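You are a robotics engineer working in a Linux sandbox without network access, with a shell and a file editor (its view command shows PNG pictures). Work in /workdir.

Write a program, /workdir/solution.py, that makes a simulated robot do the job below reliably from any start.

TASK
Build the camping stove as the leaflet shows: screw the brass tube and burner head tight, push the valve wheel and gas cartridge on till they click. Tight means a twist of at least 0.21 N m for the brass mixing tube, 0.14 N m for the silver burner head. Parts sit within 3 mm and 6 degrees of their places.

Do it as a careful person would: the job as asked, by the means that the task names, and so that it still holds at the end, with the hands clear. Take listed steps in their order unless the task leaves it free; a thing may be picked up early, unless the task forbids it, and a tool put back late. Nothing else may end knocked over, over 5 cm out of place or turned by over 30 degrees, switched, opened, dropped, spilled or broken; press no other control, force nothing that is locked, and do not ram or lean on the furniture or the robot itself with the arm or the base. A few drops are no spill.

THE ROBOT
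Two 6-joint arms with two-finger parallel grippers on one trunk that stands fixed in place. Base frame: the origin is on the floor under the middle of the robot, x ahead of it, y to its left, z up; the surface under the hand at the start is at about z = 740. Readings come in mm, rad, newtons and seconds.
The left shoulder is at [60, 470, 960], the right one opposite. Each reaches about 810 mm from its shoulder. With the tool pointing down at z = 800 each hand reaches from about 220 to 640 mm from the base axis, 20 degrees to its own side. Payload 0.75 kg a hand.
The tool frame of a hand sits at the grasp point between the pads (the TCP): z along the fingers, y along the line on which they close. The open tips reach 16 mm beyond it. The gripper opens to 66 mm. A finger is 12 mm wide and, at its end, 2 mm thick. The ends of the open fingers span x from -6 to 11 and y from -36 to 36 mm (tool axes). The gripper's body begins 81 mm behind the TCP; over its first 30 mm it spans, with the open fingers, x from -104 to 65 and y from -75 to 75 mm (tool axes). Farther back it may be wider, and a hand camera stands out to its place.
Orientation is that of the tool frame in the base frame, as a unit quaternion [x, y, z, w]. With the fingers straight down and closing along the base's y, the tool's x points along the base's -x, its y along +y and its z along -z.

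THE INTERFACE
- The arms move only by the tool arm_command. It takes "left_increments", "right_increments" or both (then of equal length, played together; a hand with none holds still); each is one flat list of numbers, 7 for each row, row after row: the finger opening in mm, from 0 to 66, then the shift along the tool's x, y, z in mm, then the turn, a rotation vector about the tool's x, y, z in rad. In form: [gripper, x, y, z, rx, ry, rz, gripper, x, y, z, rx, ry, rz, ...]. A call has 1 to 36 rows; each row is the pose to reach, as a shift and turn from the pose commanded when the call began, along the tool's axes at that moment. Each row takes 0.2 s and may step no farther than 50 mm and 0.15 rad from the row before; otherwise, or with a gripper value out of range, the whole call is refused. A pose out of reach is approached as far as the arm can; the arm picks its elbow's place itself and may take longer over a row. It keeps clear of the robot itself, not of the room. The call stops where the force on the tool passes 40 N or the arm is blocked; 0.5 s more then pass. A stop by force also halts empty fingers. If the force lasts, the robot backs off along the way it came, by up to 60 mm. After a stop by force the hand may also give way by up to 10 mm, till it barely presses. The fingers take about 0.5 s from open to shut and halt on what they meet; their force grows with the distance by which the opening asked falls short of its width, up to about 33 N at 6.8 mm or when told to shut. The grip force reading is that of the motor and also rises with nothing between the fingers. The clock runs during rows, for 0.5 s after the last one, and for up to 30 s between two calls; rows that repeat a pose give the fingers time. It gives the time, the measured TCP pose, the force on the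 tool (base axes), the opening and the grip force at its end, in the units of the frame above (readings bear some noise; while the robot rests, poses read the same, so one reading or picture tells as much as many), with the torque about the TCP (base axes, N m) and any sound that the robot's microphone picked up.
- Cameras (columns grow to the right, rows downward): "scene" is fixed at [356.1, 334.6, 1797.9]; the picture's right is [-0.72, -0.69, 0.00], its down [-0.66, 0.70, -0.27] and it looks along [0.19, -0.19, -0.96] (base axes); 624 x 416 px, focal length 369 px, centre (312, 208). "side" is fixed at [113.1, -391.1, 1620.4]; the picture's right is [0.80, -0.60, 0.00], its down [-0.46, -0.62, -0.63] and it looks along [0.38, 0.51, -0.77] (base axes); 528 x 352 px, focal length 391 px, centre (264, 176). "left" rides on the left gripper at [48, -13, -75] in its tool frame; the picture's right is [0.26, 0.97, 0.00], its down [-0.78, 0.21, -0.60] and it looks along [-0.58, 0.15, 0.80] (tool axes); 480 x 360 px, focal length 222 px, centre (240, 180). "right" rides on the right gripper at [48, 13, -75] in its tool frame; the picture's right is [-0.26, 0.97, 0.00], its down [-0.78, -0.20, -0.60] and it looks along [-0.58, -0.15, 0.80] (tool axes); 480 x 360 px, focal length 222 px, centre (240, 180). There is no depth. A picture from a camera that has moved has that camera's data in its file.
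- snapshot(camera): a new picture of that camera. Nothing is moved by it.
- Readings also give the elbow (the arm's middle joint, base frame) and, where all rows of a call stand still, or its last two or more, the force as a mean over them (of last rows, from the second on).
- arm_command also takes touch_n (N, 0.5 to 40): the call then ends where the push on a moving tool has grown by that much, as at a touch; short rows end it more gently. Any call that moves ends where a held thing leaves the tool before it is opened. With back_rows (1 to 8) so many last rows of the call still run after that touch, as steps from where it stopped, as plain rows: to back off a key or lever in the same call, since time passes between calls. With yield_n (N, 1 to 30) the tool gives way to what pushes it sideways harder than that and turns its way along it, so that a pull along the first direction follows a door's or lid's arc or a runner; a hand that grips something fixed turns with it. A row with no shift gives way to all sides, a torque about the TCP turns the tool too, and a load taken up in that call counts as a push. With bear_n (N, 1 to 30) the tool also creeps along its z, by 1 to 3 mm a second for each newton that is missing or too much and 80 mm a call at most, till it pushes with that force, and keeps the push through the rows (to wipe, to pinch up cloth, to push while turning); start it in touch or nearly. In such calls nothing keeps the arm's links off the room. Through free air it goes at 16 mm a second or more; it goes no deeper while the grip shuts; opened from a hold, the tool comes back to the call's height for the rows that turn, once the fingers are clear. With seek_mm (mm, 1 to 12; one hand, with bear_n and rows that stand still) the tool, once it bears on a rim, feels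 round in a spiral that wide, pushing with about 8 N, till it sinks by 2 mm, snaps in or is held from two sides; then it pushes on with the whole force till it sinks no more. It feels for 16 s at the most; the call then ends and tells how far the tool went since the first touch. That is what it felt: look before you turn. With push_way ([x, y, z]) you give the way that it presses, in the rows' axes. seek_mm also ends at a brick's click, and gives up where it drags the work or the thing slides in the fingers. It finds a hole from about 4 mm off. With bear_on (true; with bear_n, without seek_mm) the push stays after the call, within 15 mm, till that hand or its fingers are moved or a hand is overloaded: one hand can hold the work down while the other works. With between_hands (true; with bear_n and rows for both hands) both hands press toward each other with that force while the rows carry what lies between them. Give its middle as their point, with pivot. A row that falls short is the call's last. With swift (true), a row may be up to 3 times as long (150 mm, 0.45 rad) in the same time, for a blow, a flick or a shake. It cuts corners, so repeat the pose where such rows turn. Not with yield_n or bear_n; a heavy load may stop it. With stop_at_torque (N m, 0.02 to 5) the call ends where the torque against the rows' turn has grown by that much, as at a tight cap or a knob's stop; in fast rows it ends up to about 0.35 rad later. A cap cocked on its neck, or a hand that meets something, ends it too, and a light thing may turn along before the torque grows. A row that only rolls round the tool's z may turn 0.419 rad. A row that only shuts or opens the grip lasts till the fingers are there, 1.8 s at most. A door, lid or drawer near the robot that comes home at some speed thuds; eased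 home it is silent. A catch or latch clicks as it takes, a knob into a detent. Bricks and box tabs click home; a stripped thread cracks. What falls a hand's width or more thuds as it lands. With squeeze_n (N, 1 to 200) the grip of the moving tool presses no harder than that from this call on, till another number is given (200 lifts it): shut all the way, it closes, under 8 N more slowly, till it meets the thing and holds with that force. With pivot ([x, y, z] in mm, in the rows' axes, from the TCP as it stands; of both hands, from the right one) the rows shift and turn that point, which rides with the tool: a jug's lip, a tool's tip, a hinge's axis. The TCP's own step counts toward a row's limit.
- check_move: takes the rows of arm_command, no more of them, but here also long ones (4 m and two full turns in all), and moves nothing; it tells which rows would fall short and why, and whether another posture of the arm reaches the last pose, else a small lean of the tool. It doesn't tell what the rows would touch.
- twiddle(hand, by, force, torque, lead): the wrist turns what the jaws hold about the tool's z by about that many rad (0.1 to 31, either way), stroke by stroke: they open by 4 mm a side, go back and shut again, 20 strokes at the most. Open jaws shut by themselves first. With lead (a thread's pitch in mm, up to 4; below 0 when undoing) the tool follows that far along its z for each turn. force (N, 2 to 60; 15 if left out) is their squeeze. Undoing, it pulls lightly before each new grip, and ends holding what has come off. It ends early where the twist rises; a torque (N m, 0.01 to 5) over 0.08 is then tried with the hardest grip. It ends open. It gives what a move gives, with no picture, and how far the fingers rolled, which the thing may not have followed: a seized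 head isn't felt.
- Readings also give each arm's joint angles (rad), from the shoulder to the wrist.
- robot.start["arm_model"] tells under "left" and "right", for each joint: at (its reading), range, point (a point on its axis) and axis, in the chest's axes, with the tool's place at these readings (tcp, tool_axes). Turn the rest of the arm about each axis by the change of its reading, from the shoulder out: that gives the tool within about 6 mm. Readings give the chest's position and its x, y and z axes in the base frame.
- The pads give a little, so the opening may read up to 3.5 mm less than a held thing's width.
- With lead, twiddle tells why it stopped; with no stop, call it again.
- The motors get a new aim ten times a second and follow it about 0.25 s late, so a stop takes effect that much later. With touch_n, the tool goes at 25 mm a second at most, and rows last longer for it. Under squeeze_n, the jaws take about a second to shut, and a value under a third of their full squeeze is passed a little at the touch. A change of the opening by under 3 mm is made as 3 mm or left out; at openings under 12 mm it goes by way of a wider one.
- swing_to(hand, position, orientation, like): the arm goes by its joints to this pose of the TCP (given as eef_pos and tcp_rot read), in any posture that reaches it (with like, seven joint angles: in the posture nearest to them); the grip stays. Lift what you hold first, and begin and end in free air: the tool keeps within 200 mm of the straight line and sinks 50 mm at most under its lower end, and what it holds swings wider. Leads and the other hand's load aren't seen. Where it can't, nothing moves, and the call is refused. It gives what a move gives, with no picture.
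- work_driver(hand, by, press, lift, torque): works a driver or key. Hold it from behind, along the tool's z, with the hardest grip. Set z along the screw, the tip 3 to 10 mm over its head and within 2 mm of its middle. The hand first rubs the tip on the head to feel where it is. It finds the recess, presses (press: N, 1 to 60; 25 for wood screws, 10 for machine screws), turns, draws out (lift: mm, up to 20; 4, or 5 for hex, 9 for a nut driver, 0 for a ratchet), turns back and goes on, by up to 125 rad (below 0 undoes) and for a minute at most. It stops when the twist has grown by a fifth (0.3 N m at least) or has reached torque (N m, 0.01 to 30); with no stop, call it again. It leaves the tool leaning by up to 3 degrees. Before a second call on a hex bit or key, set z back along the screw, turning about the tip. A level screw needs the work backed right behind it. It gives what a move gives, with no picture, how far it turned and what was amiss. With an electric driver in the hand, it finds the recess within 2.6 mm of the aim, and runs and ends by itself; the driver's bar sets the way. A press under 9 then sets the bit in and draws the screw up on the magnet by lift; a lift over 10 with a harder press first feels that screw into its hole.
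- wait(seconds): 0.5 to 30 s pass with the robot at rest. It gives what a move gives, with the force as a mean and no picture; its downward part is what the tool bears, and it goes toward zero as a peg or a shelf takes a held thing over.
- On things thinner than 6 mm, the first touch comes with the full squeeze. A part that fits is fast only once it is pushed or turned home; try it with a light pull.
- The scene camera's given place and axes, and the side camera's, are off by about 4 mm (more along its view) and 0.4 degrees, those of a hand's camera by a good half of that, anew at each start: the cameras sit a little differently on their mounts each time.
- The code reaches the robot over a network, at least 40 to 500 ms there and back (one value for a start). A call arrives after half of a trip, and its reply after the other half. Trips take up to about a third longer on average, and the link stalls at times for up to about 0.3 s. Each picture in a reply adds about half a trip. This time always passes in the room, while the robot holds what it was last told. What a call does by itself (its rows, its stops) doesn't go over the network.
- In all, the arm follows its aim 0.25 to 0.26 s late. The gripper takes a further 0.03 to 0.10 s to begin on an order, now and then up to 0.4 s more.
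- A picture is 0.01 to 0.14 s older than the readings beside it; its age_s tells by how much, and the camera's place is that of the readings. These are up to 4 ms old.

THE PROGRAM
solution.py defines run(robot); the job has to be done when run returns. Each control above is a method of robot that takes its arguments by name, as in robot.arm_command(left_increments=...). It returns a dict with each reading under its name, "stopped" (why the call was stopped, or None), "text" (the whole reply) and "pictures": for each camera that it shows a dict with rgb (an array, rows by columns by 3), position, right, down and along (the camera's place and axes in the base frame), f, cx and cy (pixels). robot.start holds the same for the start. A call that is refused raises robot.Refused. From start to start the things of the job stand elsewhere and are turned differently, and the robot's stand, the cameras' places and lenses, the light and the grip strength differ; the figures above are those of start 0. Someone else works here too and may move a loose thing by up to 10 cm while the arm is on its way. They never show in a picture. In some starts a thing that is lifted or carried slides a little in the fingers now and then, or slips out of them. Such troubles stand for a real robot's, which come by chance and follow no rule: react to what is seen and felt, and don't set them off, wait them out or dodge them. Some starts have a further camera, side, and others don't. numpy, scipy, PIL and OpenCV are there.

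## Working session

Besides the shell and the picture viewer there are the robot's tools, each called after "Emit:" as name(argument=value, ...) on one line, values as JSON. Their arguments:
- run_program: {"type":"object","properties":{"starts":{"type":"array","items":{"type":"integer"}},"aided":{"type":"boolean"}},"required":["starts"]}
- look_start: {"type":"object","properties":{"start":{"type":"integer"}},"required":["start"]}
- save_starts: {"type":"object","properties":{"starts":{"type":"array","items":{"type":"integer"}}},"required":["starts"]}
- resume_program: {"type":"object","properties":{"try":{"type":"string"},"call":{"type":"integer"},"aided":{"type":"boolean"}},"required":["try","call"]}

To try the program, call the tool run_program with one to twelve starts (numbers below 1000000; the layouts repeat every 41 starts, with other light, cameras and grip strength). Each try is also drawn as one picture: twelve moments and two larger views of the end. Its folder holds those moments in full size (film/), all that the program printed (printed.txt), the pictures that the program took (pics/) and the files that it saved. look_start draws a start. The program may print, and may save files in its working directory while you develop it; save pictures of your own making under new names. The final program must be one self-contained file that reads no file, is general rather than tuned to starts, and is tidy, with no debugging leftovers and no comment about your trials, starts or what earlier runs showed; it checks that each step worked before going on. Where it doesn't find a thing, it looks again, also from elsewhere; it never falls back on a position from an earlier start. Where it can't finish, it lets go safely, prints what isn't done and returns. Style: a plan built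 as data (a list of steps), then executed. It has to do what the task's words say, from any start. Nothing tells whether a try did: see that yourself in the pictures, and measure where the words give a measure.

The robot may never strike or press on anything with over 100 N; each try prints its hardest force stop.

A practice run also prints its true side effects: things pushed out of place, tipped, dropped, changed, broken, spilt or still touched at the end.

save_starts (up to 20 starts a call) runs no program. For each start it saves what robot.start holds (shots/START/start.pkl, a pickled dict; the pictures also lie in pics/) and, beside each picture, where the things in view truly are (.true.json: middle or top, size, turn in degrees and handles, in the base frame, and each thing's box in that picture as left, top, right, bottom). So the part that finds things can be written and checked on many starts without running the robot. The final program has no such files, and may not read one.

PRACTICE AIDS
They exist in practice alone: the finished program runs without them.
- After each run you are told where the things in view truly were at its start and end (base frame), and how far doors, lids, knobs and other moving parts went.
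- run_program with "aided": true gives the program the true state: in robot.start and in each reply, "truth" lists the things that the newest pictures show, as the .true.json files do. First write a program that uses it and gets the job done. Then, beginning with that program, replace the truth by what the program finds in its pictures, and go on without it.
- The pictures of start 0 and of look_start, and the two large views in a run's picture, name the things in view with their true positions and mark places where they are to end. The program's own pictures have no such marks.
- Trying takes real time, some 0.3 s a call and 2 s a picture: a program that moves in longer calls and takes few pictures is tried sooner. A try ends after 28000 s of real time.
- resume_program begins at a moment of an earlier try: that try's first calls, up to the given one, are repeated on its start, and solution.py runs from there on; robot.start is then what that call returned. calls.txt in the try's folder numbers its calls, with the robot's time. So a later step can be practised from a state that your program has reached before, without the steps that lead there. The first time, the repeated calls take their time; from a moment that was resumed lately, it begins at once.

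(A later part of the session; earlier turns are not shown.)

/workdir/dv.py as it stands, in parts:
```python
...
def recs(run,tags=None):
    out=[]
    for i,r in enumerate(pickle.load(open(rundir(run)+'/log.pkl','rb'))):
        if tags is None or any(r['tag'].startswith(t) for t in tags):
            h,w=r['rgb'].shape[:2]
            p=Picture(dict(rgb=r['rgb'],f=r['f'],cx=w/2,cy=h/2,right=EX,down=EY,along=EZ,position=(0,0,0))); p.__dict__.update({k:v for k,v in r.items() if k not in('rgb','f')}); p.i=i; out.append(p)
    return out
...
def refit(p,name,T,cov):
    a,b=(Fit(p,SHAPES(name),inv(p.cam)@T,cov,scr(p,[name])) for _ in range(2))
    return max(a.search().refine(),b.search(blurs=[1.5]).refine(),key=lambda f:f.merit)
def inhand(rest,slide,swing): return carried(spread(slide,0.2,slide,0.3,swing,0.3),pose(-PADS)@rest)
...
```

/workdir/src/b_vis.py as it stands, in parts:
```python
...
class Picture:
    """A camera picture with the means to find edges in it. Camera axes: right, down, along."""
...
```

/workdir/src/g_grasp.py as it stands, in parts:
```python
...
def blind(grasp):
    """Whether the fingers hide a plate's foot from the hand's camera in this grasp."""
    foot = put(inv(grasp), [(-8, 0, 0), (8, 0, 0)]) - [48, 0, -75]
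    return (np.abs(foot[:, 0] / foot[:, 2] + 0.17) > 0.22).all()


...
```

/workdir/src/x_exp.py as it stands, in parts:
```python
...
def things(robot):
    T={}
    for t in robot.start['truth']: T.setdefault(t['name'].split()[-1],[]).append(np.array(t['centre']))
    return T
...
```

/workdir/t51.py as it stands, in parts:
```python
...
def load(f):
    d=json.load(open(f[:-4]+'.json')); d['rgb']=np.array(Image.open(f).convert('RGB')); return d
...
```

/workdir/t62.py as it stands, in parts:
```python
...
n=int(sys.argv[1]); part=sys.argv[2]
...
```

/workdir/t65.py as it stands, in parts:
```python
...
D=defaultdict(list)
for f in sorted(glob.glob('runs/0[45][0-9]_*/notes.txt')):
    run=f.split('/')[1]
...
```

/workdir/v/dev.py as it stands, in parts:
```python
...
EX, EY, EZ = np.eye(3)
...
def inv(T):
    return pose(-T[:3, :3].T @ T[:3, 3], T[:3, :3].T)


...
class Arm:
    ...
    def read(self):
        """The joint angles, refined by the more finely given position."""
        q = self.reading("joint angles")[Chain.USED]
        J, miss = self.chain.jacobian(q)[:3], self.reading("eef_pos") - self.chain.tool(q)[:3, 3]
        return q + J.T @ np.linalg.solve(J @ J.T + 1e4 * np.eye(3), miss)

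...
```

```bash
cd /workdir; cat src/b_vis.py; cat > t82.py <<'E'
exec(open('dv.py').read())
import sys,re,os
out=[]
for d in sorted(sum((glob.glob(f'runs/{r}_start*') for r in sys.argv[2:]),[])):
    if not os.path.exists(d+'/log.pkl'): continue
    L=pickle.load(open(d+'/log.pkl','rb')); lines=open(d+'/notes.txt').read().split('\n')
    for k,l in enumerate(lines):
        m=re.match(r'  [lr] dish n.*#(\d+)',l)
        if not m: continue
        i=int(m[1]); r=L[i]; name=r['tag']
        if name[:3] not in('pot','pet'): continue
        nxt=lines[k+1]
        if not(name in nxt and 'seated' not in lines[k+2] or 'slid' in nxt or 'toward' in nxt or ' try' in nxt): continue
        res='?'
        for j in range(k+1,min(k+25,len(lines))):
            if 'TROUBLE' in lines[j]: res=lines[j].split('TROUBLE')[1].split(name)[-1][:22]+' '+re.sub(r'.*-> \[','',lines[j-2])[:20]; break
            if 'seated' in lines[j]: res='in'; break
        h,w=r['rgb'].shape[:2]
        p=Picture(dict(rgb=r['rgb'],f=r['f'],cx=w/2,cy=h/2,right=EX,down=EY,along=EZ,position=(0,0,0))); p.__dict__.update({k:v for k,v in r.items() if k not in('rgb','f')})
        T=p.things[name]; rest=inv(p.tool)@T
        base=inhand(rest,.5,.7)
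        firm,slid=(refit(p,name,T,base+inhand(rest,*dd)) for dd in((.3,.4),(5,3)))
        out.append((d[5:],i,name,res,firm.count,firm.support,slid.support,slid.x,firm.merit,slid.merit,np.sqrt(np.diag(slid.cov)),blind(inv(rest))))
        print(d[5:],i,name,'n',firm.count,slid.count,f'{firm.support:.2f} {slid.support:.2f} dm {slid.merit-firm.merit:.2f}',slid.x[[0,2,4]]*[1,1,57],np.sqrt(np.diag(slid.cov))[[0,2]],'blind'*int(blind(inv(rest))),res,flush=True)
pickle.dump(out,open(sys.argv[1],'wb'))
E
(OMP_NUM_THREADS=1 timeout 500 python t82.py v/s1.pkl 060 > v/s1.txt &  OMP_NUM_THREADS=1 timeout 500 python t82.py v/s2.pkl 057 058 059 > v/s2.txt; wait); wc -l v/s1.txt v/s2.txt; cat v/s1.txt v/s2.txt | grep -v " in$" | cut -c1-170
```

```text
# ---------------------------------------------------------------- pictures
class Picture:
    """A camera picture with the means to find edges in it. Camera axes: right, down, along."""

    def __init__(self, shot):
        self.rgb = np.asarray(shot["rgb"])[..., :3]
        self.f = float(shot["f"])
        self.centre = np.array([shot["cx"] - 0.5, shot["cy"] - 0.5])
        axes = np.array([shot["right"], shot["down"], shot["along"]], float).T
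        self.given = pose(shot["position"], Rotation.from_matrix(axes).as_matrix())
        self.size = np.array(self.rgb.shape[1::-1])
        self.smooth = cv2.GaussianBlur(self.rgb.astype(np.float32), (0, 0), 0.6)
        grey = self.rgb.mean(2).astype(np.float32)
        self.grain = float(np.median(np.abs(cv2.Laplacian(grey, cv2.CV_32F)))) / 3
        self._maps = {}

    def project(self, points):
        return self.centre + self.f * points[..., :2] / np.maximum(points[..., 2:], 1.0)

    def sample(self, pixels, image=None):
        pixels = pixels.astype(np.float32)
        image = self.smooth if image is None else image
        return cv2.remap(image, pixels[..., 0], pixels[..., 1], cv2.INTER_LINEAR,
                         borderMode=cv2.BORDER_REPLICATE)

    def faint(self, brightness):
        """The change per pixel that is half way to a clear edge."""
        return 1.0 + 0.7 * self.grain + 0.035 * brightness

    def edge_maps(self, blur):
        """Edge evidence for 8 directions of the edge's normal, spread over blur pixels."""
        if blur not in self._maps:
            gx, gy = (cv2.Sobel(self.smooth, cv2.CV_32F, dx, 1 - dx) / 8 for dx in (1, 0))
            xx, xy, yy = (gx * gx).mean(2), (gx * gy).mean(2), (gy * gy).mean(2)
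            angle = 0.5 * np.arctan2(2 * xy, xx - yy)
            power = xx + yy
            power /= power + (1.5 * self.faint(self.smooth.mean(2))) ** 2
            maps = []
            for k in range(8):
                m = (power * np.cos(angle - k * np.pi / 8) ** 8).astype(np.float32)
                m = cv2.GaussianBlur(m, (0, 0), blur) - cv2.GaussianBlur(m, (0, 0), 3 * blur + 3)
                maps.append(m)
            self._maps[blur] = np.array(maps)
        return self._maps[blur]

    def evidence(self, pixels, normals, blur):
        """The evidence for edges with these normals (edge, 2) at these pixels (edge, 2, trial)."""
        bins = np.rint(np.arctan2(normals[:, 1], normals[:, 0]) * 8 / np.pi).astype(int) % 8
        u, v = (np.rint(pixels[:, k]).astype(int).clip(0, self.size[k] - 1) for k in (0, 1))
        return self.edge_maps(blur)[bins[:, None], v, u]

    def edges_across(self, pixels, normals, reach):
        """Offsets and strengths (0 to 1) of the edges along each normal; strength 0 where none."""
        offsets = np.arange(-reach - 1, reach + 1.01, 0.5)
        tangents = normals[:, ::-1] * [1, -1]
        base = pixels[:, None] + offsets[:, None] * normals[:, None]
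        profile = sum(self.sample(base + t * tangents[:, None]) for t in (-1.6, -0.8, 0, 0.8, 1.6)) / 5
        change = np.sqrt(((profile[:, 2:] - profile[:, :-2]) ** 2).mean(2))
        a, b, c = change[:, :-2], change[:, 1:-1], change[:, 2:]
        peak = (b > a) & (b >= c)
        where = offsets[2:-2] + 0.25 * (c - a) / np.maximum(2 * b - a - c, 1e-6) * peak
        strength = b ** 2 / (b ** 2 + self.faint(profile[:, 2:-2].mean(2)) ** 2)
        nearby = cv2.dilate(b, np.ones((1, 11), np.uint8))
        return where, strength * peak * (b / np.maximum(nearby, 1e-6))


class Fit:
    """Fits a shape to the edges in a picture.

    The shape's pose in the camera is T @ nudge(x), where x is expected near zero with the
    covariance prior. screens lists what may hide it, as (shape, pose in the camera, margin).
    """

    def __init__(self, picture, shape, T, prior, screens=()):
        self.picture, self.shape, self.start, self.screens = picture, shape, T, screens
        self.prior = self.cov = prior
        self.stiffness = np.linalg.inv(prior)
        self.x = np.zeros(6)
        self.support, self.count = 0.0, 0

    @property
    def T(self):
        return self.start @ nudge(self.x)

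    @property
    def surprise(self):
        """How many standard deviations the result lies from what was expected."""
        return np.sqrt(self.x @ self.stiffness @ self.x)

    @property
    def merit(self):
        return self.support * (self.count > 20) - 0.005 * self.surprise

    def visible(self):
        """The edge points in view, with their tangents."""
        picture, T = self.picture, self.T
        eye = inv(T)[:3, 3]
        points, tangents = self.shape.outline(eye)
        local = put(T, points)
        pixels = picture.project(local)
        keep = (local[:, 2] > 25) & (pixels > 4).all(1) & (pixels < picture.size - 5).all(1)
        keep &= np.abs((tangents @ T[:3, :3].T * local).sum(1)) < 0.97 * np.linalg.norm(local, axis=1)
        # Far edges are thinned to about one point in two pixels.
        density = np.minimum(1, self.shape.step * picture.f / local[keep, 2] / 2)
        keep[keep] = np.diff(np.floor(np.r_[0, np.cumsum(density)])) > 0
        keep[keep] = ~self.shape.hides(eye, points[keep])
        for other, S, margin in self.screens:
            back = inv(S)
            keep[keep] = ~other.hides(back[:3, 3], put(back, local[keep]), margin)
        self.count = int(keep.sum())
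        return points[keep], tangents[keep]

    def linear(self, points, tangents):
        """The points' pixels, the normals of their edges, and how the pixels move with x."""
        project, T = self.picture.project, self.T
        pixels = project(put(T, points))
        along = project(put(T, points + 0.01 * tangents)) - pixels
        normals = along[:, ::-1] * [1, -1] / np.maximum(np.linalg.norm(along, axis=1)[:, None], 1e-9)
        slopes = [project(put(self.start @ nudge(self.x + d), points)) - pixels for d in 1e-5 * np.eye(6)]
        return pixels, normals, np.stack(slopes, -1) / 1e-5

    def search(self, tries=600, blurs=(10, 6, 3, 1.5)):
        """Random search over the prior, from coarse to fine, for the most edge evidence."""
        rng = np.random.default_rng(1)
        scatter = self.prior
        for blur in blurs:
            pixels, normals, slopes = self.linear(*self.visible())
            if self.count < 8:
                break
            if np.median(np.einsum("nij,jk,nik->n", slopes, self.prior, slopes)) < (0.7 * blur) ** 2:
                continue
            pick = rng.permutation(len(pixels))[:300]
            origin = self.x
            for _ in range(4):
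                trial = rng.multivariate_normal(self.x, scatter, tries, method="eigh")
                trial[0] = self.x
                at = pixels[pick, :, None] + slopes[pick] @ (trial - origin).T
                score = self.picture.evidence(at, normals[pick], blur).sum(0) * blur / 2
                score -= 0.02 * np.einsum("ni,ij,nj->n", trial, self.stiffness, trial)
                best = trial[np.argsort(-score)[:tries // 16]]
                self.x = best[0]
                away = best - self.x
                scatter = 0.8 * away.T @ away / len(best) + 0.2 * scatter
            scatter = scatter + 0.01 * self.prior
        return self

    def refine(self, widths=(2, 1.4, 1, 0.7, 0.7)):
        """Robust least squares on the nearest edges, in ever narrower bands."""
        for n, width in enumerate(widths):
            if n % 2 == 0:
                seen = self.visible()
            if self.count < 8:
                self.x, self.cov, self.support = np.zeros(6), self.prior, 0.0
                break
            pixels, normals, slopes = self.linear(*seen)
            where, strength = self.picture.edges_across(pixels, normals, np.ceil(2.5 * width + 1))
            J, step = np.einsum("ni,nij->nj", normals, slopes), np.zeros(6)
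            for _ in range(4):
                like = (strength * np.exp(-0.5 * ((where - (J @ step)[:, None]) / width) ** 2)) ** 2
                total = like.sum(1) + 1e-9
                share = total / (total + 0.1)
                weight = share * 0.3 / width ** 2
                self.cov = np.linalg.inv(self.stiffness + J.T @ (weight[:, None] * J))
                step = self.cov @ (J.T @ (weight * (like * where).sum(1) / total) - self.stiffness @ self.x)
            self.x = self.x + step
            self.support = share.mean()
        return self
  269 v/s1.txt
  663 v/s2.txt
  932 total
060_start874 151 petal 2 n 48 49 0.70 0.70 dm 0.00 [0.01 1.03 0.09] [0.8  1.53]  ?
060_start874 173 petal 5 n 80 80 0.75 0.77 dm 0.02 [-1.1  -0.87  0.87] [0.91 1.13]   doesn't go into its s -0.68 -1.77  9.33 -0
060_start874 174 petal 5 n 79 80 0.76 0.79 dm 0.03 [-0.74 -0.44  1.47] [0.88 1.12]   doesn't go into its s -0.68 -1.77  9.33 -0
060_start874 175 petal 5 n 79 80 0.75 0.75 dm 0.00 [-0.62 -0.62  1.09] [0.87 1.15]   doesn't go into its s -0.68 -1.77  9.33 -0
060_start874 178 petal 5 n 79 80 0.70 0.71 dm 0.01 [-0.91 -0.72  1.26] [0.96 1.15]  ?
060_start890 105 petal 1 n 65 67 0.78 0.78 dm 0.00 [ 1.39 -0.35 -0.65] [1.05 1.57]  ?
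060_start890 120 petal 3 n 56 55 0.78 0.80 dm 0.02 [ 1.68 -0.27 -1.12] [0.7 1.4]   doesn't go into its s  0.88  0.98  7.06 -0
060_start890 121 petal 3 n 55 55 0.78 0.80 dm 0.02 [ 0.76  0.35 -0.96] [0.69 1.38]   doesn't go into its s  0.88  0.98  7.06 -0
060_start896 117 petal 1 n 87 87 0.72 0.73 dm 0.01 [ 0.97  0.51 -1.07] [1.01 1.03]   doesn't go into its s  2.58 -0.59  7.9   0
060_start896 118 petal 1 n 87 87 0.65 0.66 dm 0.01 [ 1.68 -0.7  -1.69] [1.02 1.04]   doesn't go into its s  2.58 -0.59  7.9   0
060_start896 119 petal 1 n 89 85 0.66 0.69 dm 0.04 [-2.78 -0.19  2.55] [1.11 1.16]   doesn't go into its s  2.58 -0.59  7.9   0
060_start896 129 petal 2 n 59 61 0.77 0.80 dm 0.03 [ 1.13 -1.27 -1.15] [0.77 1.56]  ?
060_start896 137 petal 3 n 54 53 0.78 0.80 dm 0.02 [ 0.9   0.66 -1.08] [0.74 1.45]  ?
060_start896 159 petal 6 n 58 60 0.45 0.65 dm 0.20 [-0.44 -7.11  2.11] [0.79 1.85]   has slid in the finge   l dish n1112 sup0.
060_start903 155 petal 2 n 51 52 0.77 0.75 dm -0.01 [-0.4   1.07 -0.52] [0.77 1.61]  ?
060_start903 184 petal 6 n 50 52 0.78 0.78 dm 0.01 [-1.19  1.18  1.39] [0.64 1.24]  ?
060_start907 132 pot arm 3 n 73 71 0.70 0.71 dm 0.02 [-0.2  -1.14  0.72] [0.69 1.61]  ?
060_start907 143 petal 1 n 64 58 0.74 0.72 dm -0.01 [-5.91  2.03  0.2 ] [2.44 0.68]  ?
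060_start907 151 petal 2 n 58 55 0.62 0.66 dm 0.04 [ 2.47 -2.36 -2.25] [0.97 1.69]  ?
060_start907 159 petal 3 n 53 53 0.73 0.73 dm -0.00 [ 1.3  -1.24 -0.86] [0.72 1.35]  ?
060_start907 174 petal 5 n 78 80 0.70 0.73 dm 0.03 [-1.42 -1.76  0.36] [0.93 1.12]   doesn't go into its s  0.2  -0.31  8.38 -0
060_start907 175 petal 5 n 79 80 0.74 0.74 dm 0.00 [-0.46 -0.45  0.69] [0.91 1.11]   doesn't go into its s  0.2  -0.31  8.38 -0
060_start907 176 petal 5 n 80 80 0.72 0.72 dm 0.00 [-0.1 -0.1  0.4] [0.89 1.11]   doesn't go into its s  0.2  -0.31  8.38 -0
060_start910 118 pot arm 1 n 70 65 0.81 0.83 dm 0.03 [ 2.75 -1.2   0.03] [1.88 2.51]  ?
060_start910 136 pot arm 3 n 37 39 0.84 0.85 dm 0.01 [-2.61  0.89  0.96] [2.36 0.91]   doesn't go into its s -5.16 -1.02 14.49 -0
060_start910 137 pot arm 3 n 37 49 0.72 0.78 dm 0.06 [ 1.48 -3.04  1.97] [2.34 0.72]   doesn't go into its s -5.16 -1.02 14.49 -0
060_start910 140 pot arm 3 n 34 46 0.84 0.89 dm 0.04 [-2.67 -6.82  0.09] [2.29 0.55]   doesn't go into its s -5.3  -1.24 19.38 -0
060_start910 141 pot arm 3 n 34 34 0.67 0.70 dm 0.02 [-0.94 -0.28 -0.02] [2.54 2.32]   doesn't go into its s -5.3  -1.24 19.38 -0
060_start910 144 pot arm 3 n 40 52 0.83 0.88 dm 0.04 [-2.7  -6.67  0.43] [2.37 0.55]   doesn't go into its s -5.68 -1.71 18.93 -0
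060_start910 145 pot arm 3 n 41 46 0.69 0.76 dm 0.06 [ 3.19 -3.2  -0.84] [2.42 0.64]   doesn't go into its s -5.68 -1.71 18.93 -0
060_start910 148 pot arm 3 n 46 46 0.86 0.86 dm 0.00 [-1.01  0.5   0.73] [2.44 1.32]   doesn't go into its s -5.41 -0.91 14.66 -0
060_start910 149 pot arm 3 n 46 50 0.82 0.85 dm 0.03 [ 0.13 -2.52 -0.09] [2.43 0.55]   doesn't go into its s -5.41 -0.91 14.66 -0
060_start911 134 pot arm 2 n 26 29 0.56 0.70 dm 0.14 [-2.37 -1.09 -0.22] [0.77 1.67]   doesn't go into its s -2.6  -2.63 12.45 -1
060_start911 135 pot arm 2 n 24 42 0.65 0.77 dm 0.12 [-4.19 -0.01 -0.29] [0.91 1.51]   doesn't go into its s -2.6  -2.63 12.45 -1
060_start911 136 pot arm 2 n 24 31 0.70 0.79 dm 0.09 [-4.01 -0.17 -0.62] [0.73 1.53]   doesn't go into its s -2.6  -2.63 12.45 -1
060_start911 163 petal 2 n 63 62 0.75 0.74 dm -0.00 [ 1.45 -0.08 -0.92] [0.81 1.22]   doesn't go into its s  0.73 -0.89  7.86  0
060_start911 164 petal 2 n 63 60 0.70 0.68 dm -0.03 [ 1.42 -0.32 -2.77] [0.96 1.46]   doesn't go into its s  0.73 -0.89  7.86  0
060_start911 165 petal 2 n 63 63 0.70 0.71 dm 0.01 [ 0.01  0.17 -0.13] [0.82 1.28]   doesn't go into its s  0.73 -0.89  7.86  0
060_start911 189 petal 5 n 74 74 0.78 0.78 dm 0.01 [-0.87 -0.36  0.78] [1.06 0.71]  ?
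060_start915 145 petal 1 n 71 73 0.82 0.86 dm 0.04 [ 2.74 -0.58 -2.19] [1.47 0.72]   doesn't go into its s  2.45  1.71 11.17  0
060_start915 146 petal 1 n 72 78 0.77 0.67 dm -0.11 [ 0.39 -4.32 -0.24] [1.48 0.8 ]   doesn't go into its s  2.45  1.71 11.17  0
060_start915 147 petal 1 n 72 65 0.81 0.79 dm -0.03 [ 2.67 -1.99 -1.96] [1.78 0.8 ]   doesn't go into its s  2.45  1.71 11.17  0
060_start915 150 petal 1 n 71 73 0.83 0.85 dm 0.02 [ 3.24 -0.74 -2.16] [1.45 0.71]  ?
060_start915 158 petal 2 n 54 53 0.70 0.73 dm 0.04 [ 1.26 -0.05 -1.66] [0.87 1.58]   doesn't go into its s  0.23 -1.53  8.29  0
060_start915 159 petal 2 n 54 50 0.66 0.73 dm 0.06 [ 2.41  0.86 -3.22] [0.94 1.59]   doesn't go into its s  0.23 -1.53  8.29  0
060_start915 160 petal 2 n 54 53 0.72 0.72 dm -0.01 [ 0.86  0.82 -1.25] [0.85 1.51]   doesn't go into its s  0.23 -1.53  8.29  0
060_start915 170 petal 3 n 54 53 0.68 0.72 dm 0.04 [ 0.91  0.42 -1.17] [0.7 1.3]  ?
060_start915 185 petal 5 n 77 78 0.64 0.65 dm 0.01 [-0.88 -0.29  1.35] [0.89 1.14]  ?
060_start921 93 pot arm 1 n 68 66 0.77 0.78 dm 0.01 [-0.17  0.41  1.2 ] [1.31 1.68]   doesn't go into its s  2.07  0.92  6.31 -0
060_start921 94 pot arm 1 n 40 39 0.79 0.84 dm 0.06 [0.84 0.9  0.06] [2.54 1.72]   doesn't go into its s  2.07  0.92  6.31 -0
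060_start921 95 pot arm 1 n 41 42 0.80 0.79 dm -0.01 [-0.82 -0.32  0.66] [2.54 1.61]   doesn't go into its s  2.07  0.92  6.31 -0
060_start921 125 petal 1 n 62 62 0.69 0.71 dm 0.02 [ 2.65 -1.49 -0.63] [1.32 1.37]  ?
060_start921 161 petal 6 n 54 53 0.79 0.80 dm 0.01 [-1.71  0.22  1.29] [0.79 1.54]  ?
060_start925 123 pot arm 1 n 68 70 0.78 0.80 dm 0.02 [-0.68  1.29  0.22] [0.77 1.38]  ?
060_start925 152 petal 2 n 50 51 0.75 0.76 dm 0.01 [-0.51  1.15 -0.94] [0.78 1.47]  ?
060_start925 160 petal 3 n 52 53 0.72 0.77 dm 0.05 [ 1.05  1.43 -0.87] [0.63 1.18]   has slid in the finge   l dish n753 sup0.6
060_start925 161 petal 3 n 54 54 0.64 0.80 dm 0.16 [ 0.5  -4.76 -0.8 ] [0.66 1.34]   has slid in the finge   l dish n753 sup0.6
060_start925 185 petal 6 n 47 46 0.63 0.73 dm 0.11 [-1.63  0.5   0.62] [0.68 1.45]  ?
060_start930 109 petal 1 n 91 88 0.80 0.81 dm 0.01 [ 2.9  -2.09 -1.14] [1.15 1.12]  ?
060_start930 145 petal 6 n 51 49 0.61 0.72 dm 0.11 [-1.77  0.65  0.83] [0.65 1.45]   doesn't go into its s -0.3  -0.54  7.16  0
060_start930 146 petal 6 n 51 49 0.65 0.72 dm 0.07 [-1.77  0.74  0.86] [0.67 1.43]   doesn't go into its s -0.3  -0.54  7.16  0
060_start940 110 petal 1 n 86 86 0.72 0.74 dm 0.02 [ 0.65 -0.62 -1.64] [0.92 0.98]  ?
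060_start940 139 petal 5 n 60 55 0.58 0.71 dm 0.13 [-4.14  0.99  3.42] [1.   1.53]   doesn't go into its s -0.18 -1.86  8.92 -0
060_start940 140 petal 5 n 66 58 0.71 0.73 dm 0.03 [-2.21  1.32  1.41] [1.07 1.64]   doesn't go into its s -0.18 -1.86  8.92 -0
060_start940 141 petal 5 n 64 55 0.71 0.73 dm 0.03 [-2.35  0.93  1.65] [0.91 1.41]   doesn't go into its s -0.18 -1.86  8.92 -0
060_start940 151 petal 6 n 53 52 0.71 0.75 dm 0.04 [-2.16 -0.76  1.  ] [0.72 1.6 ]  ?
057_start823 145 petal 1 n 88 88 0.79 0.79 dm 0.00 [ 0.48  0.38 -0.83] [0.78 0.89]  ?
057_start823 153 petal 2 n 60 60 0.58 0.64 dm 0.06 [ 2.74 -1.66 -2.72] [1.32 1.95]  ?
057_start824 117 pot arm 1 n 69 70 0.72 0.73 dm 0.01 [ 0.43 -0.71 -0.2 ] [1.1  1.68]  ?
057_start824 177 petal 6 n 56 54 0.70 0.75 dm 0.04 [-1.73  0.41  2.02] [0.83 1.58]  ?
057_start857 142 petal 5 n 54 51 0.67 0.69 dm 0.02 [-2.54 -1.01  2.16] [0.65 1.31]  ?
057_start862 188 petal 6 n 52 50 0.67 0.80 dm 0.14 [ 1.01 -3.57 -0.58] [0.68 1.48]   has slid in the finge   l dish n1216 sup0.
057_start862 191 petal 6 n 53 50 0.77 0.76 dm 0.00 [-0.63 -0.78  0.6 ] [0.71 1.49]  ?
057_start866 137 pot arm 3 n 73 90 0.58 0.69 dm 0.13 [-6.78 -0.18  3.18] [0.69 1.61]   doesn't go into its s -0.4   2.5  12.28  1
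057_start866 138 pot arm 3 n 72 82 0.58 0.62 dm 0.04 [-1.99 -2.46  1.08] [0.78 1.82]   doesn't go into its s -0.4   2.5  12.28  1
057_start866 139 pot arm 3 n 72 81 0.60 0.66 dm 0.05 [-1.58 -2.57  0.81] [0.79 1.83]   doesn't go into its s -0.4   2.5  12.28  1
057_start866 166 petal 3 n 50 52 0.72 0.77 dm 0.05 [ 1.43 -0.92 -3.32] [1.16 1.91]   doesn't go into its s  6.89  0.45  9.78  0
057_start866 167 petal 3 n 50 53 0.73 0.77 dm 0.04 [ 0.41 -0.55 -1.9 ] [1.4  1.98]   doesn't go into its s  6.89  0.45  9.78  0
057_start866 168 petal 3 n 50 52 0.62 0.66 dm 0.04 [ 0.28  1.74 -2.89] [1.   1.85]   doesn't go into its s  6.89  0.45  9.78  0
057_start866 192 petal 6 n 53 56 0.60 0.70 dm 0.10 [-1.62 -6.43  3.21] [1.24 1.98]   has slid in the finge   l dish n1186 sup0.
057_start869 148 petal 1 n 61 61 0.76 0.77 dm 0.01 [ 0.73 -0.63 -0.89] [1.56 1.6 ]  ?
057_start869 166 petal 3 n 52 52 0.78 0.79 dm 0.00 [ 0.09  0.16 -0.1 ] [0.7  1.48]  ?
057_start872 148 petal 3 n 56 55 0.73 0.79 dm 0.06 [ 1.76  0.87 -1.7 ] [0.71 1.29]  ?
057_start872 170 petal 6 n 52 53 0.50 0.68 dm 0.17 [-1.36 -2.51  4.32] [0.99 1.74]   has slid in the finge   l dish n1248 sup0.
057_start880 122 petal 1 n 58 58 0.77 0.77 dm 0.01 [ 2.71 -1.72 -0.53] [1.42 1.54]  ?
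057_start880 153 petal 5 n 73 75 0.69 0.71 dm 0.03 [ 0.14 -2.08 -0.08] [1.72 1.05]  ?
057_start883 104 petal 1 n 65 66 0.76 0.77 dm 0.01 [ 2.63 -2.01 -0.32] [1.37 1.55]  ?
057_start883 112 petal 2 n 54 54 0.71 0.77 dm 0.06 [ 1.48  1.06 -1.5 ] [0.76 1.44]  ?
057_start887 88 pot arm 1 n 75 72 0.77 0.77 dm -0.00 [-0.43 -0.91  0.4 ] [0.74 1.75]   doesn't go into its s  1.07 -0.53  8.27  0
057_start887 89 pot arm 1 n 76 73 0.76 0.75 dm -0.01 [-0.26  0.82  0.31] [0.84 1.58]   doesn't go into its s  1.07 -0.53  8.27  0
057_start887 141 petal 5 n 76 74 0.63 0.65 dm 0.03 [-2.19  0.04  0.74] [0.87 1.33]  ?
058_start861 164 petal 3 n 53 52 0.74 0.77 dm 0.03 [ 1.34  0.25 -1.22] [0.76 1.31]  ?
058_start861 186 petal 6 n 54 51 0.77 0.76 dm -0.01 [-2.22 -0.7   2.34] [0.82 1.43]  ?
058_start863 165 petal 4 n 53 53 0.69 0.73 dm 0.05 [-1.19  0.61  0.69] [0.85 1.58]  ?
058_start867 169 petal 5 n 81 81 0.75 0.75 dm 0.00 [0.09 0.28 0.66] [0.78 0.95]   doesn't go into its s -0.28 -0.54  5.89  0
058_start867 170 petal 5 n 81 82 0.70 0.71 dm 0.01 [-0.52 -0.08  0.97] [0.79 0.98]   doesn't go into its s -0.28 -0.54  5.89  0
058_start868 114 petal 2 n 60 60 0.71 0.74 dm 0.03 [ 1.84  0.67 -2.53] [0.94 1.52]   doesn't go into its s  1.4  -1.8   8.65 -0
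058_start868 115 petal 2 n 48 49 0.73 0.76 dm 0.02 [ 1.33  0.31 -1.68] [0.97 1.49]   doesn't go into its s  1.4  -1.8   8.65 -0
058_start868 116 petal 2 n 60 60 0.73 0.74 dm 0.01 [ 1.6   0.28 -1.78] [0.8  1.34]   doesn't go into its s  1.4  -1.8   8.65 -0
058_start870 135 pot arm 2 n 29 24 0.56 0.52 dm -0.05 [ 2.73 -0.81 -0.2 ] [1.3  2.06]  ?
058_start870 153 petal 1 n 87 86 0.75 0.76 dm 0.01 [ 1.77  0.19 -1.25] [0.99 1.03]  ?
058_start870 161 petal 2 n 59 58 0.70 0.75 dm 0.05 [ 1.59  0.74 -2.21] [0.96 1.58]   doesn't go into its s -0.13 -1.03  7.58  0
058_start870 162 petal 2 n 59 59 0.70 0.70 dm 0.00 [-0.13  0.63 -0.29] [1.02 1.65]   doesn't go into its s -0.13 -1.03  7.58  0
058_start870 163 petal 2 n 59 58 0.72 0.73 dm 0.01 [ 1.23  0.8  -1.19] [0.99 1.66]   doesn't go into its s -0.13 -1.03  7.58  0
058_start874 124 pot arm 1 n 66 67 0.70 0.70 dm 0.00 [-0.09  0.02 -0.02] [0.86 1.64]  ?
058_start874 189 petal 6 n 51 46 0.69 0.74 dm 0.05 [-2.01 -0.8   0.81] [0.7  1.58]   doesn't go into its s -2.13 -2.35  9.52  0
058_start874 190 petal 6 n 51 50 0.77 0.79 dm 0.02 [-2.66  0.75  2.51] [0.69 1.48]   doesn't go into its s -2.13 -2.35  9.52  0
058_start874 191 petal 6 n 51 50 0.74 0.79 dm 0.04 [-2.19  0.39  1.93] [0.81 1.53]   doesn't go into its s -2.13 -2.35  9.52  0
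058_start878 120 petal 2 n 53 54 0.68 0.72 dm 0.05 [ 0.14 -1.06 -1.26] [0.93 1.74]  ?
058_start878 128 petal 3 n 54 55 0.79 0.79 dm 0.01 [ 0.51  0.72 -1.45] [0.69 1.36]  ?
058_start885 120 pot arm 1 n 71 63 0.74 0.73 dm -0.01 [-0.4  -0.18  1.54] [0.85 1.56]  ?
058_start885 135 pot arm 3 n 75 74 0.76 0.76 dm 0.00 [-0.12 -0.48  0.19] [0.69 1.56]  ?
058_start885 153 petal 2 n 53 53 0.76 0.77 dm 0.01 [ 1.6  -1.27 -1.51] [0.76 1.41]  ?
058_start885 182 petal 6 n 51 48 0.71 0.76 dm 0.05 [-2.25 -1.28  1.1 ] [0.7  1.46]  ?
058_start888 92 pot arm 1 n 66 65 0.72 0.72 dm 0.01 [ 1.54 -1.43  0.36] [2.06 2.42]  ?
058_start899 112 petal 1 n 90 91 0.70 0.78 dm 0.09 [ 4.18 -5.88 -0.66] [1.55 1.62]  ?
058_start899 148 petal 6 n 52 47 0.56 0.70 dm 0.14 [-2.87  1.4   0.54] [0.64 1.45]   doesn't go into its s  0.96 -0.77  7.01  0
058_start899 149 petal 6 n 50 48 0.63 0.72 dm 0.09 [-2.44  1.6   0.8 ] [0.76 1.66]   doesn't go into its s  0.96 -0.77  7.01  0
058_start899 150 petal 6 n 50 48 0.62 0.72 dm 0.10 [-2.56  1.48  1.17] [0.67 1.46]   doesn't go into its s  0.96 -0.77  7.01  0
059_start864 143 petal 2 n 59 58 0.70 0.76 dm 0.05 [ 1.73  1.52 -2.01] [0.84 1.42]   doesn't go into its s  2.73 -1.91  9.93 -0
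059_start864 144 petal 2 n 59 58 0.67 0.73 dm 0.06 [ 1.8   0.46 -2.31] [0.86 1.48]   doesn't go into its s  2.73 -1.91  9.93 -0
059_start864 145 petal 2 n 59 58 0.70 0.71 dm 0.02 [ 1.03  0.46 -0.55] [0.79 1.39]   doesn't go into its s  2.73 -1.91  9.93 -0
059_start864 155 petal 3 n 47 48 0.76 0.76 dm 0.00 [-0.27  1.08 -0.87] [0.81 1.58]  ?
059_start864 170 petal 5 n 76 76 0.78 0.80 dm 0.02 [0.38 0.86 0.72] [0.77 1.08]  ?
059_start865 167 petal 5 n 76 76 0.75 0.74 dm -0.01 [-0.7  -0.85 -0.27] [1.53 1.17]   doesn't go into its s -0.79 -0.37  7.82 -0
059_start865 168 petal 5 n 76 77 0.77 0.79 dm 0.02 [-1.14 -0.39  1.05] [1.24 1.11]   doesn't go into its s -0.79 -0.37  7.82 -0
059_start865 169 petal 5 n 76 77 0.76 0.77 dm 0.00 [-1.25 -0.25  1.19] [1.22 1.1 ]   doesn't go into its s -0.79 -0.37  7.82 -0
059_start865 172 petal 5 n 80 83 0.76 0.78 dm 0.02 [-1.81 -2.04  0.76] [0.92 0.95]   doesn't go into its s -1.31 -1.65 10.11 -1
059_start865 173 petal 5 n 80 82 0.76 0.77 dm 0.01 [-1.79 -0.73  1.68] [0.95 0.98]   doesn't go into its s -1.31 -1.65 10.11 -1
059_start865 174 petal 5 n 80 81 0.79 0.81 dm 0.02 [-1.25 -0.33  1.4 ] [1.18 1.15]   doesn't go into its s -1.31 -1.65 10.11 -1
059_start871 116 petal 1 n 62 61 0.70 0.72 dm 0.02 [ 3.21 -2.41 -1.47] [1.63 1.55]  ?
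059_start873 101 pot arm 2 n 78 79 0.72 0.82 dm 0.10 [-0.82 -4.16  0.96] [0.7  1.71]   has slid in the finge   l dish n510 sup0.7
059_start873 102 pot arm 2 n 80 80 0.72 0.84 dm 0.11 [-0.69 -3.82  0.65] [0.71 1.72]   has slid in the finge   l dish n510 sup0.7
059_start873 133 petal 3 n 55 53 0.73 0.79 dm 0.06 [ 2.26 -0.28 -2.36] [0.68 1.24]  ?
059_start873 148 petal 5 n 82 77 0.70 0.72 dm 0.03 [-1.82  0.2   1.12] [0.92 1.27]  ?
059_start874 123 pot arm 1 n 70 70 0.75 0.75 dm 0.00 [-0.48 -0.2   0.49] [0.83 1.61]  ?
059_start874 152 petal 2 n 52 52 0.76 0.77 dm 0.02 [ 1.09 -0.49 -1.13] [0.68 1.37]  ?
059_start874 181 petal 6 n 50 47 0.74 0.73 dm -0.01 [-0.69 -0.69  0.39] [0.82 1.87]  ?
059_start875 112 pot arm 1 n 81 68 0.79 0.77 dm -0.01 [-0.79  0.47  2.24] [0.9  1.72]  ?
059_start877 123 petal 2 n 92 90 0.70 0.71 dm 0.01 [ 1.26 -1.2   0.14] [1.02 1.49]  ?
059_start877 131 petal 3 n 53 52 0.80 0.80 dm -0.01 [ 0.94  0.41 -1.17] [0.74 1.45]  ?
059_start877 139 petal 4 n 47 49 0.72 0.75 dm 0.03 [-0.91  1.23  0.58] [0.66 1.59]  ?
059_start879 139 petal 6 n 54 50 0.66 0.75 dm 0.10 [-2.52  0.13  0.74] [0.71 1.43]  ?
059_start882 127 pot arm 2 n 24 23 0.64 0.79 dm 0.15 [-2.14  0.53 -0.13] [0.82 1.72]   doesn't go into its s -2.2  -2.58 11.7  -0
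059_start882 128 pot arm 2 n 24 2 0.66 0.00 dm -0.65 [0. 0. 0.] [5.56 5.03]   doesn't go into its s -2.2  -2.58 11.7  -0
059_start882 129 pot arm 2 n 21 23 0.57 0.81 dm 0.24 [-2.15  0.2  -0.14] [0.77 1.74]   doesn't go into its s -2.2  -2.58 11.7  -0
059_start882 132 pot arm 2 n 26 26 0.52 0.81 dm 0.29 [-1.7   0.48 -0.19] [0.76 1.7 ]   doesn't go into its s  0.37 -1.86  9.86 -0
059_start882 133 pot arm 2 n 26 26 0.57 0.77 dm 0.19 [-1.61  0.11 -0.45] [0.76 1.74]   doesn't go into its s  0.37 -1.86  9.86 -0
059_start882 134 pot arm 2 n 26 49 0.59 0.61 dm 0.01 [-4.16  1.66  5.9 ] [0.82 1.85]   doesn't go into its s  0.37 -1.86  9.86 -0
059_start882 154 petal 1 n 70 66 0.67 0.77 dm 0.11 [ 3.41  1.14 -1.21] [1.68 1.38]  ?
059_start882 162 petal 2 n 50 49 0.72 0.74 dm 0.02 [ 1.31  0.3  -1.  ] [0.66 1.34]  ?
059_start882 184 petal 5 n 74 74 0.77 0.78 dm 0.00 [-0.13  0.31  0.66] [1.23 0.84]  ?
059_start884 122 pot arm 1 n 76 73 0.75 0.73 dm -0.02 [-0.55  2.29  0.68] [0.77 1.42]  ?
059_start884 151 petal 2 n 51 50 0.73 0.73 dm 0.01 [ 2.01  1.56 -3.46] [0.98 1.47]  ?
```

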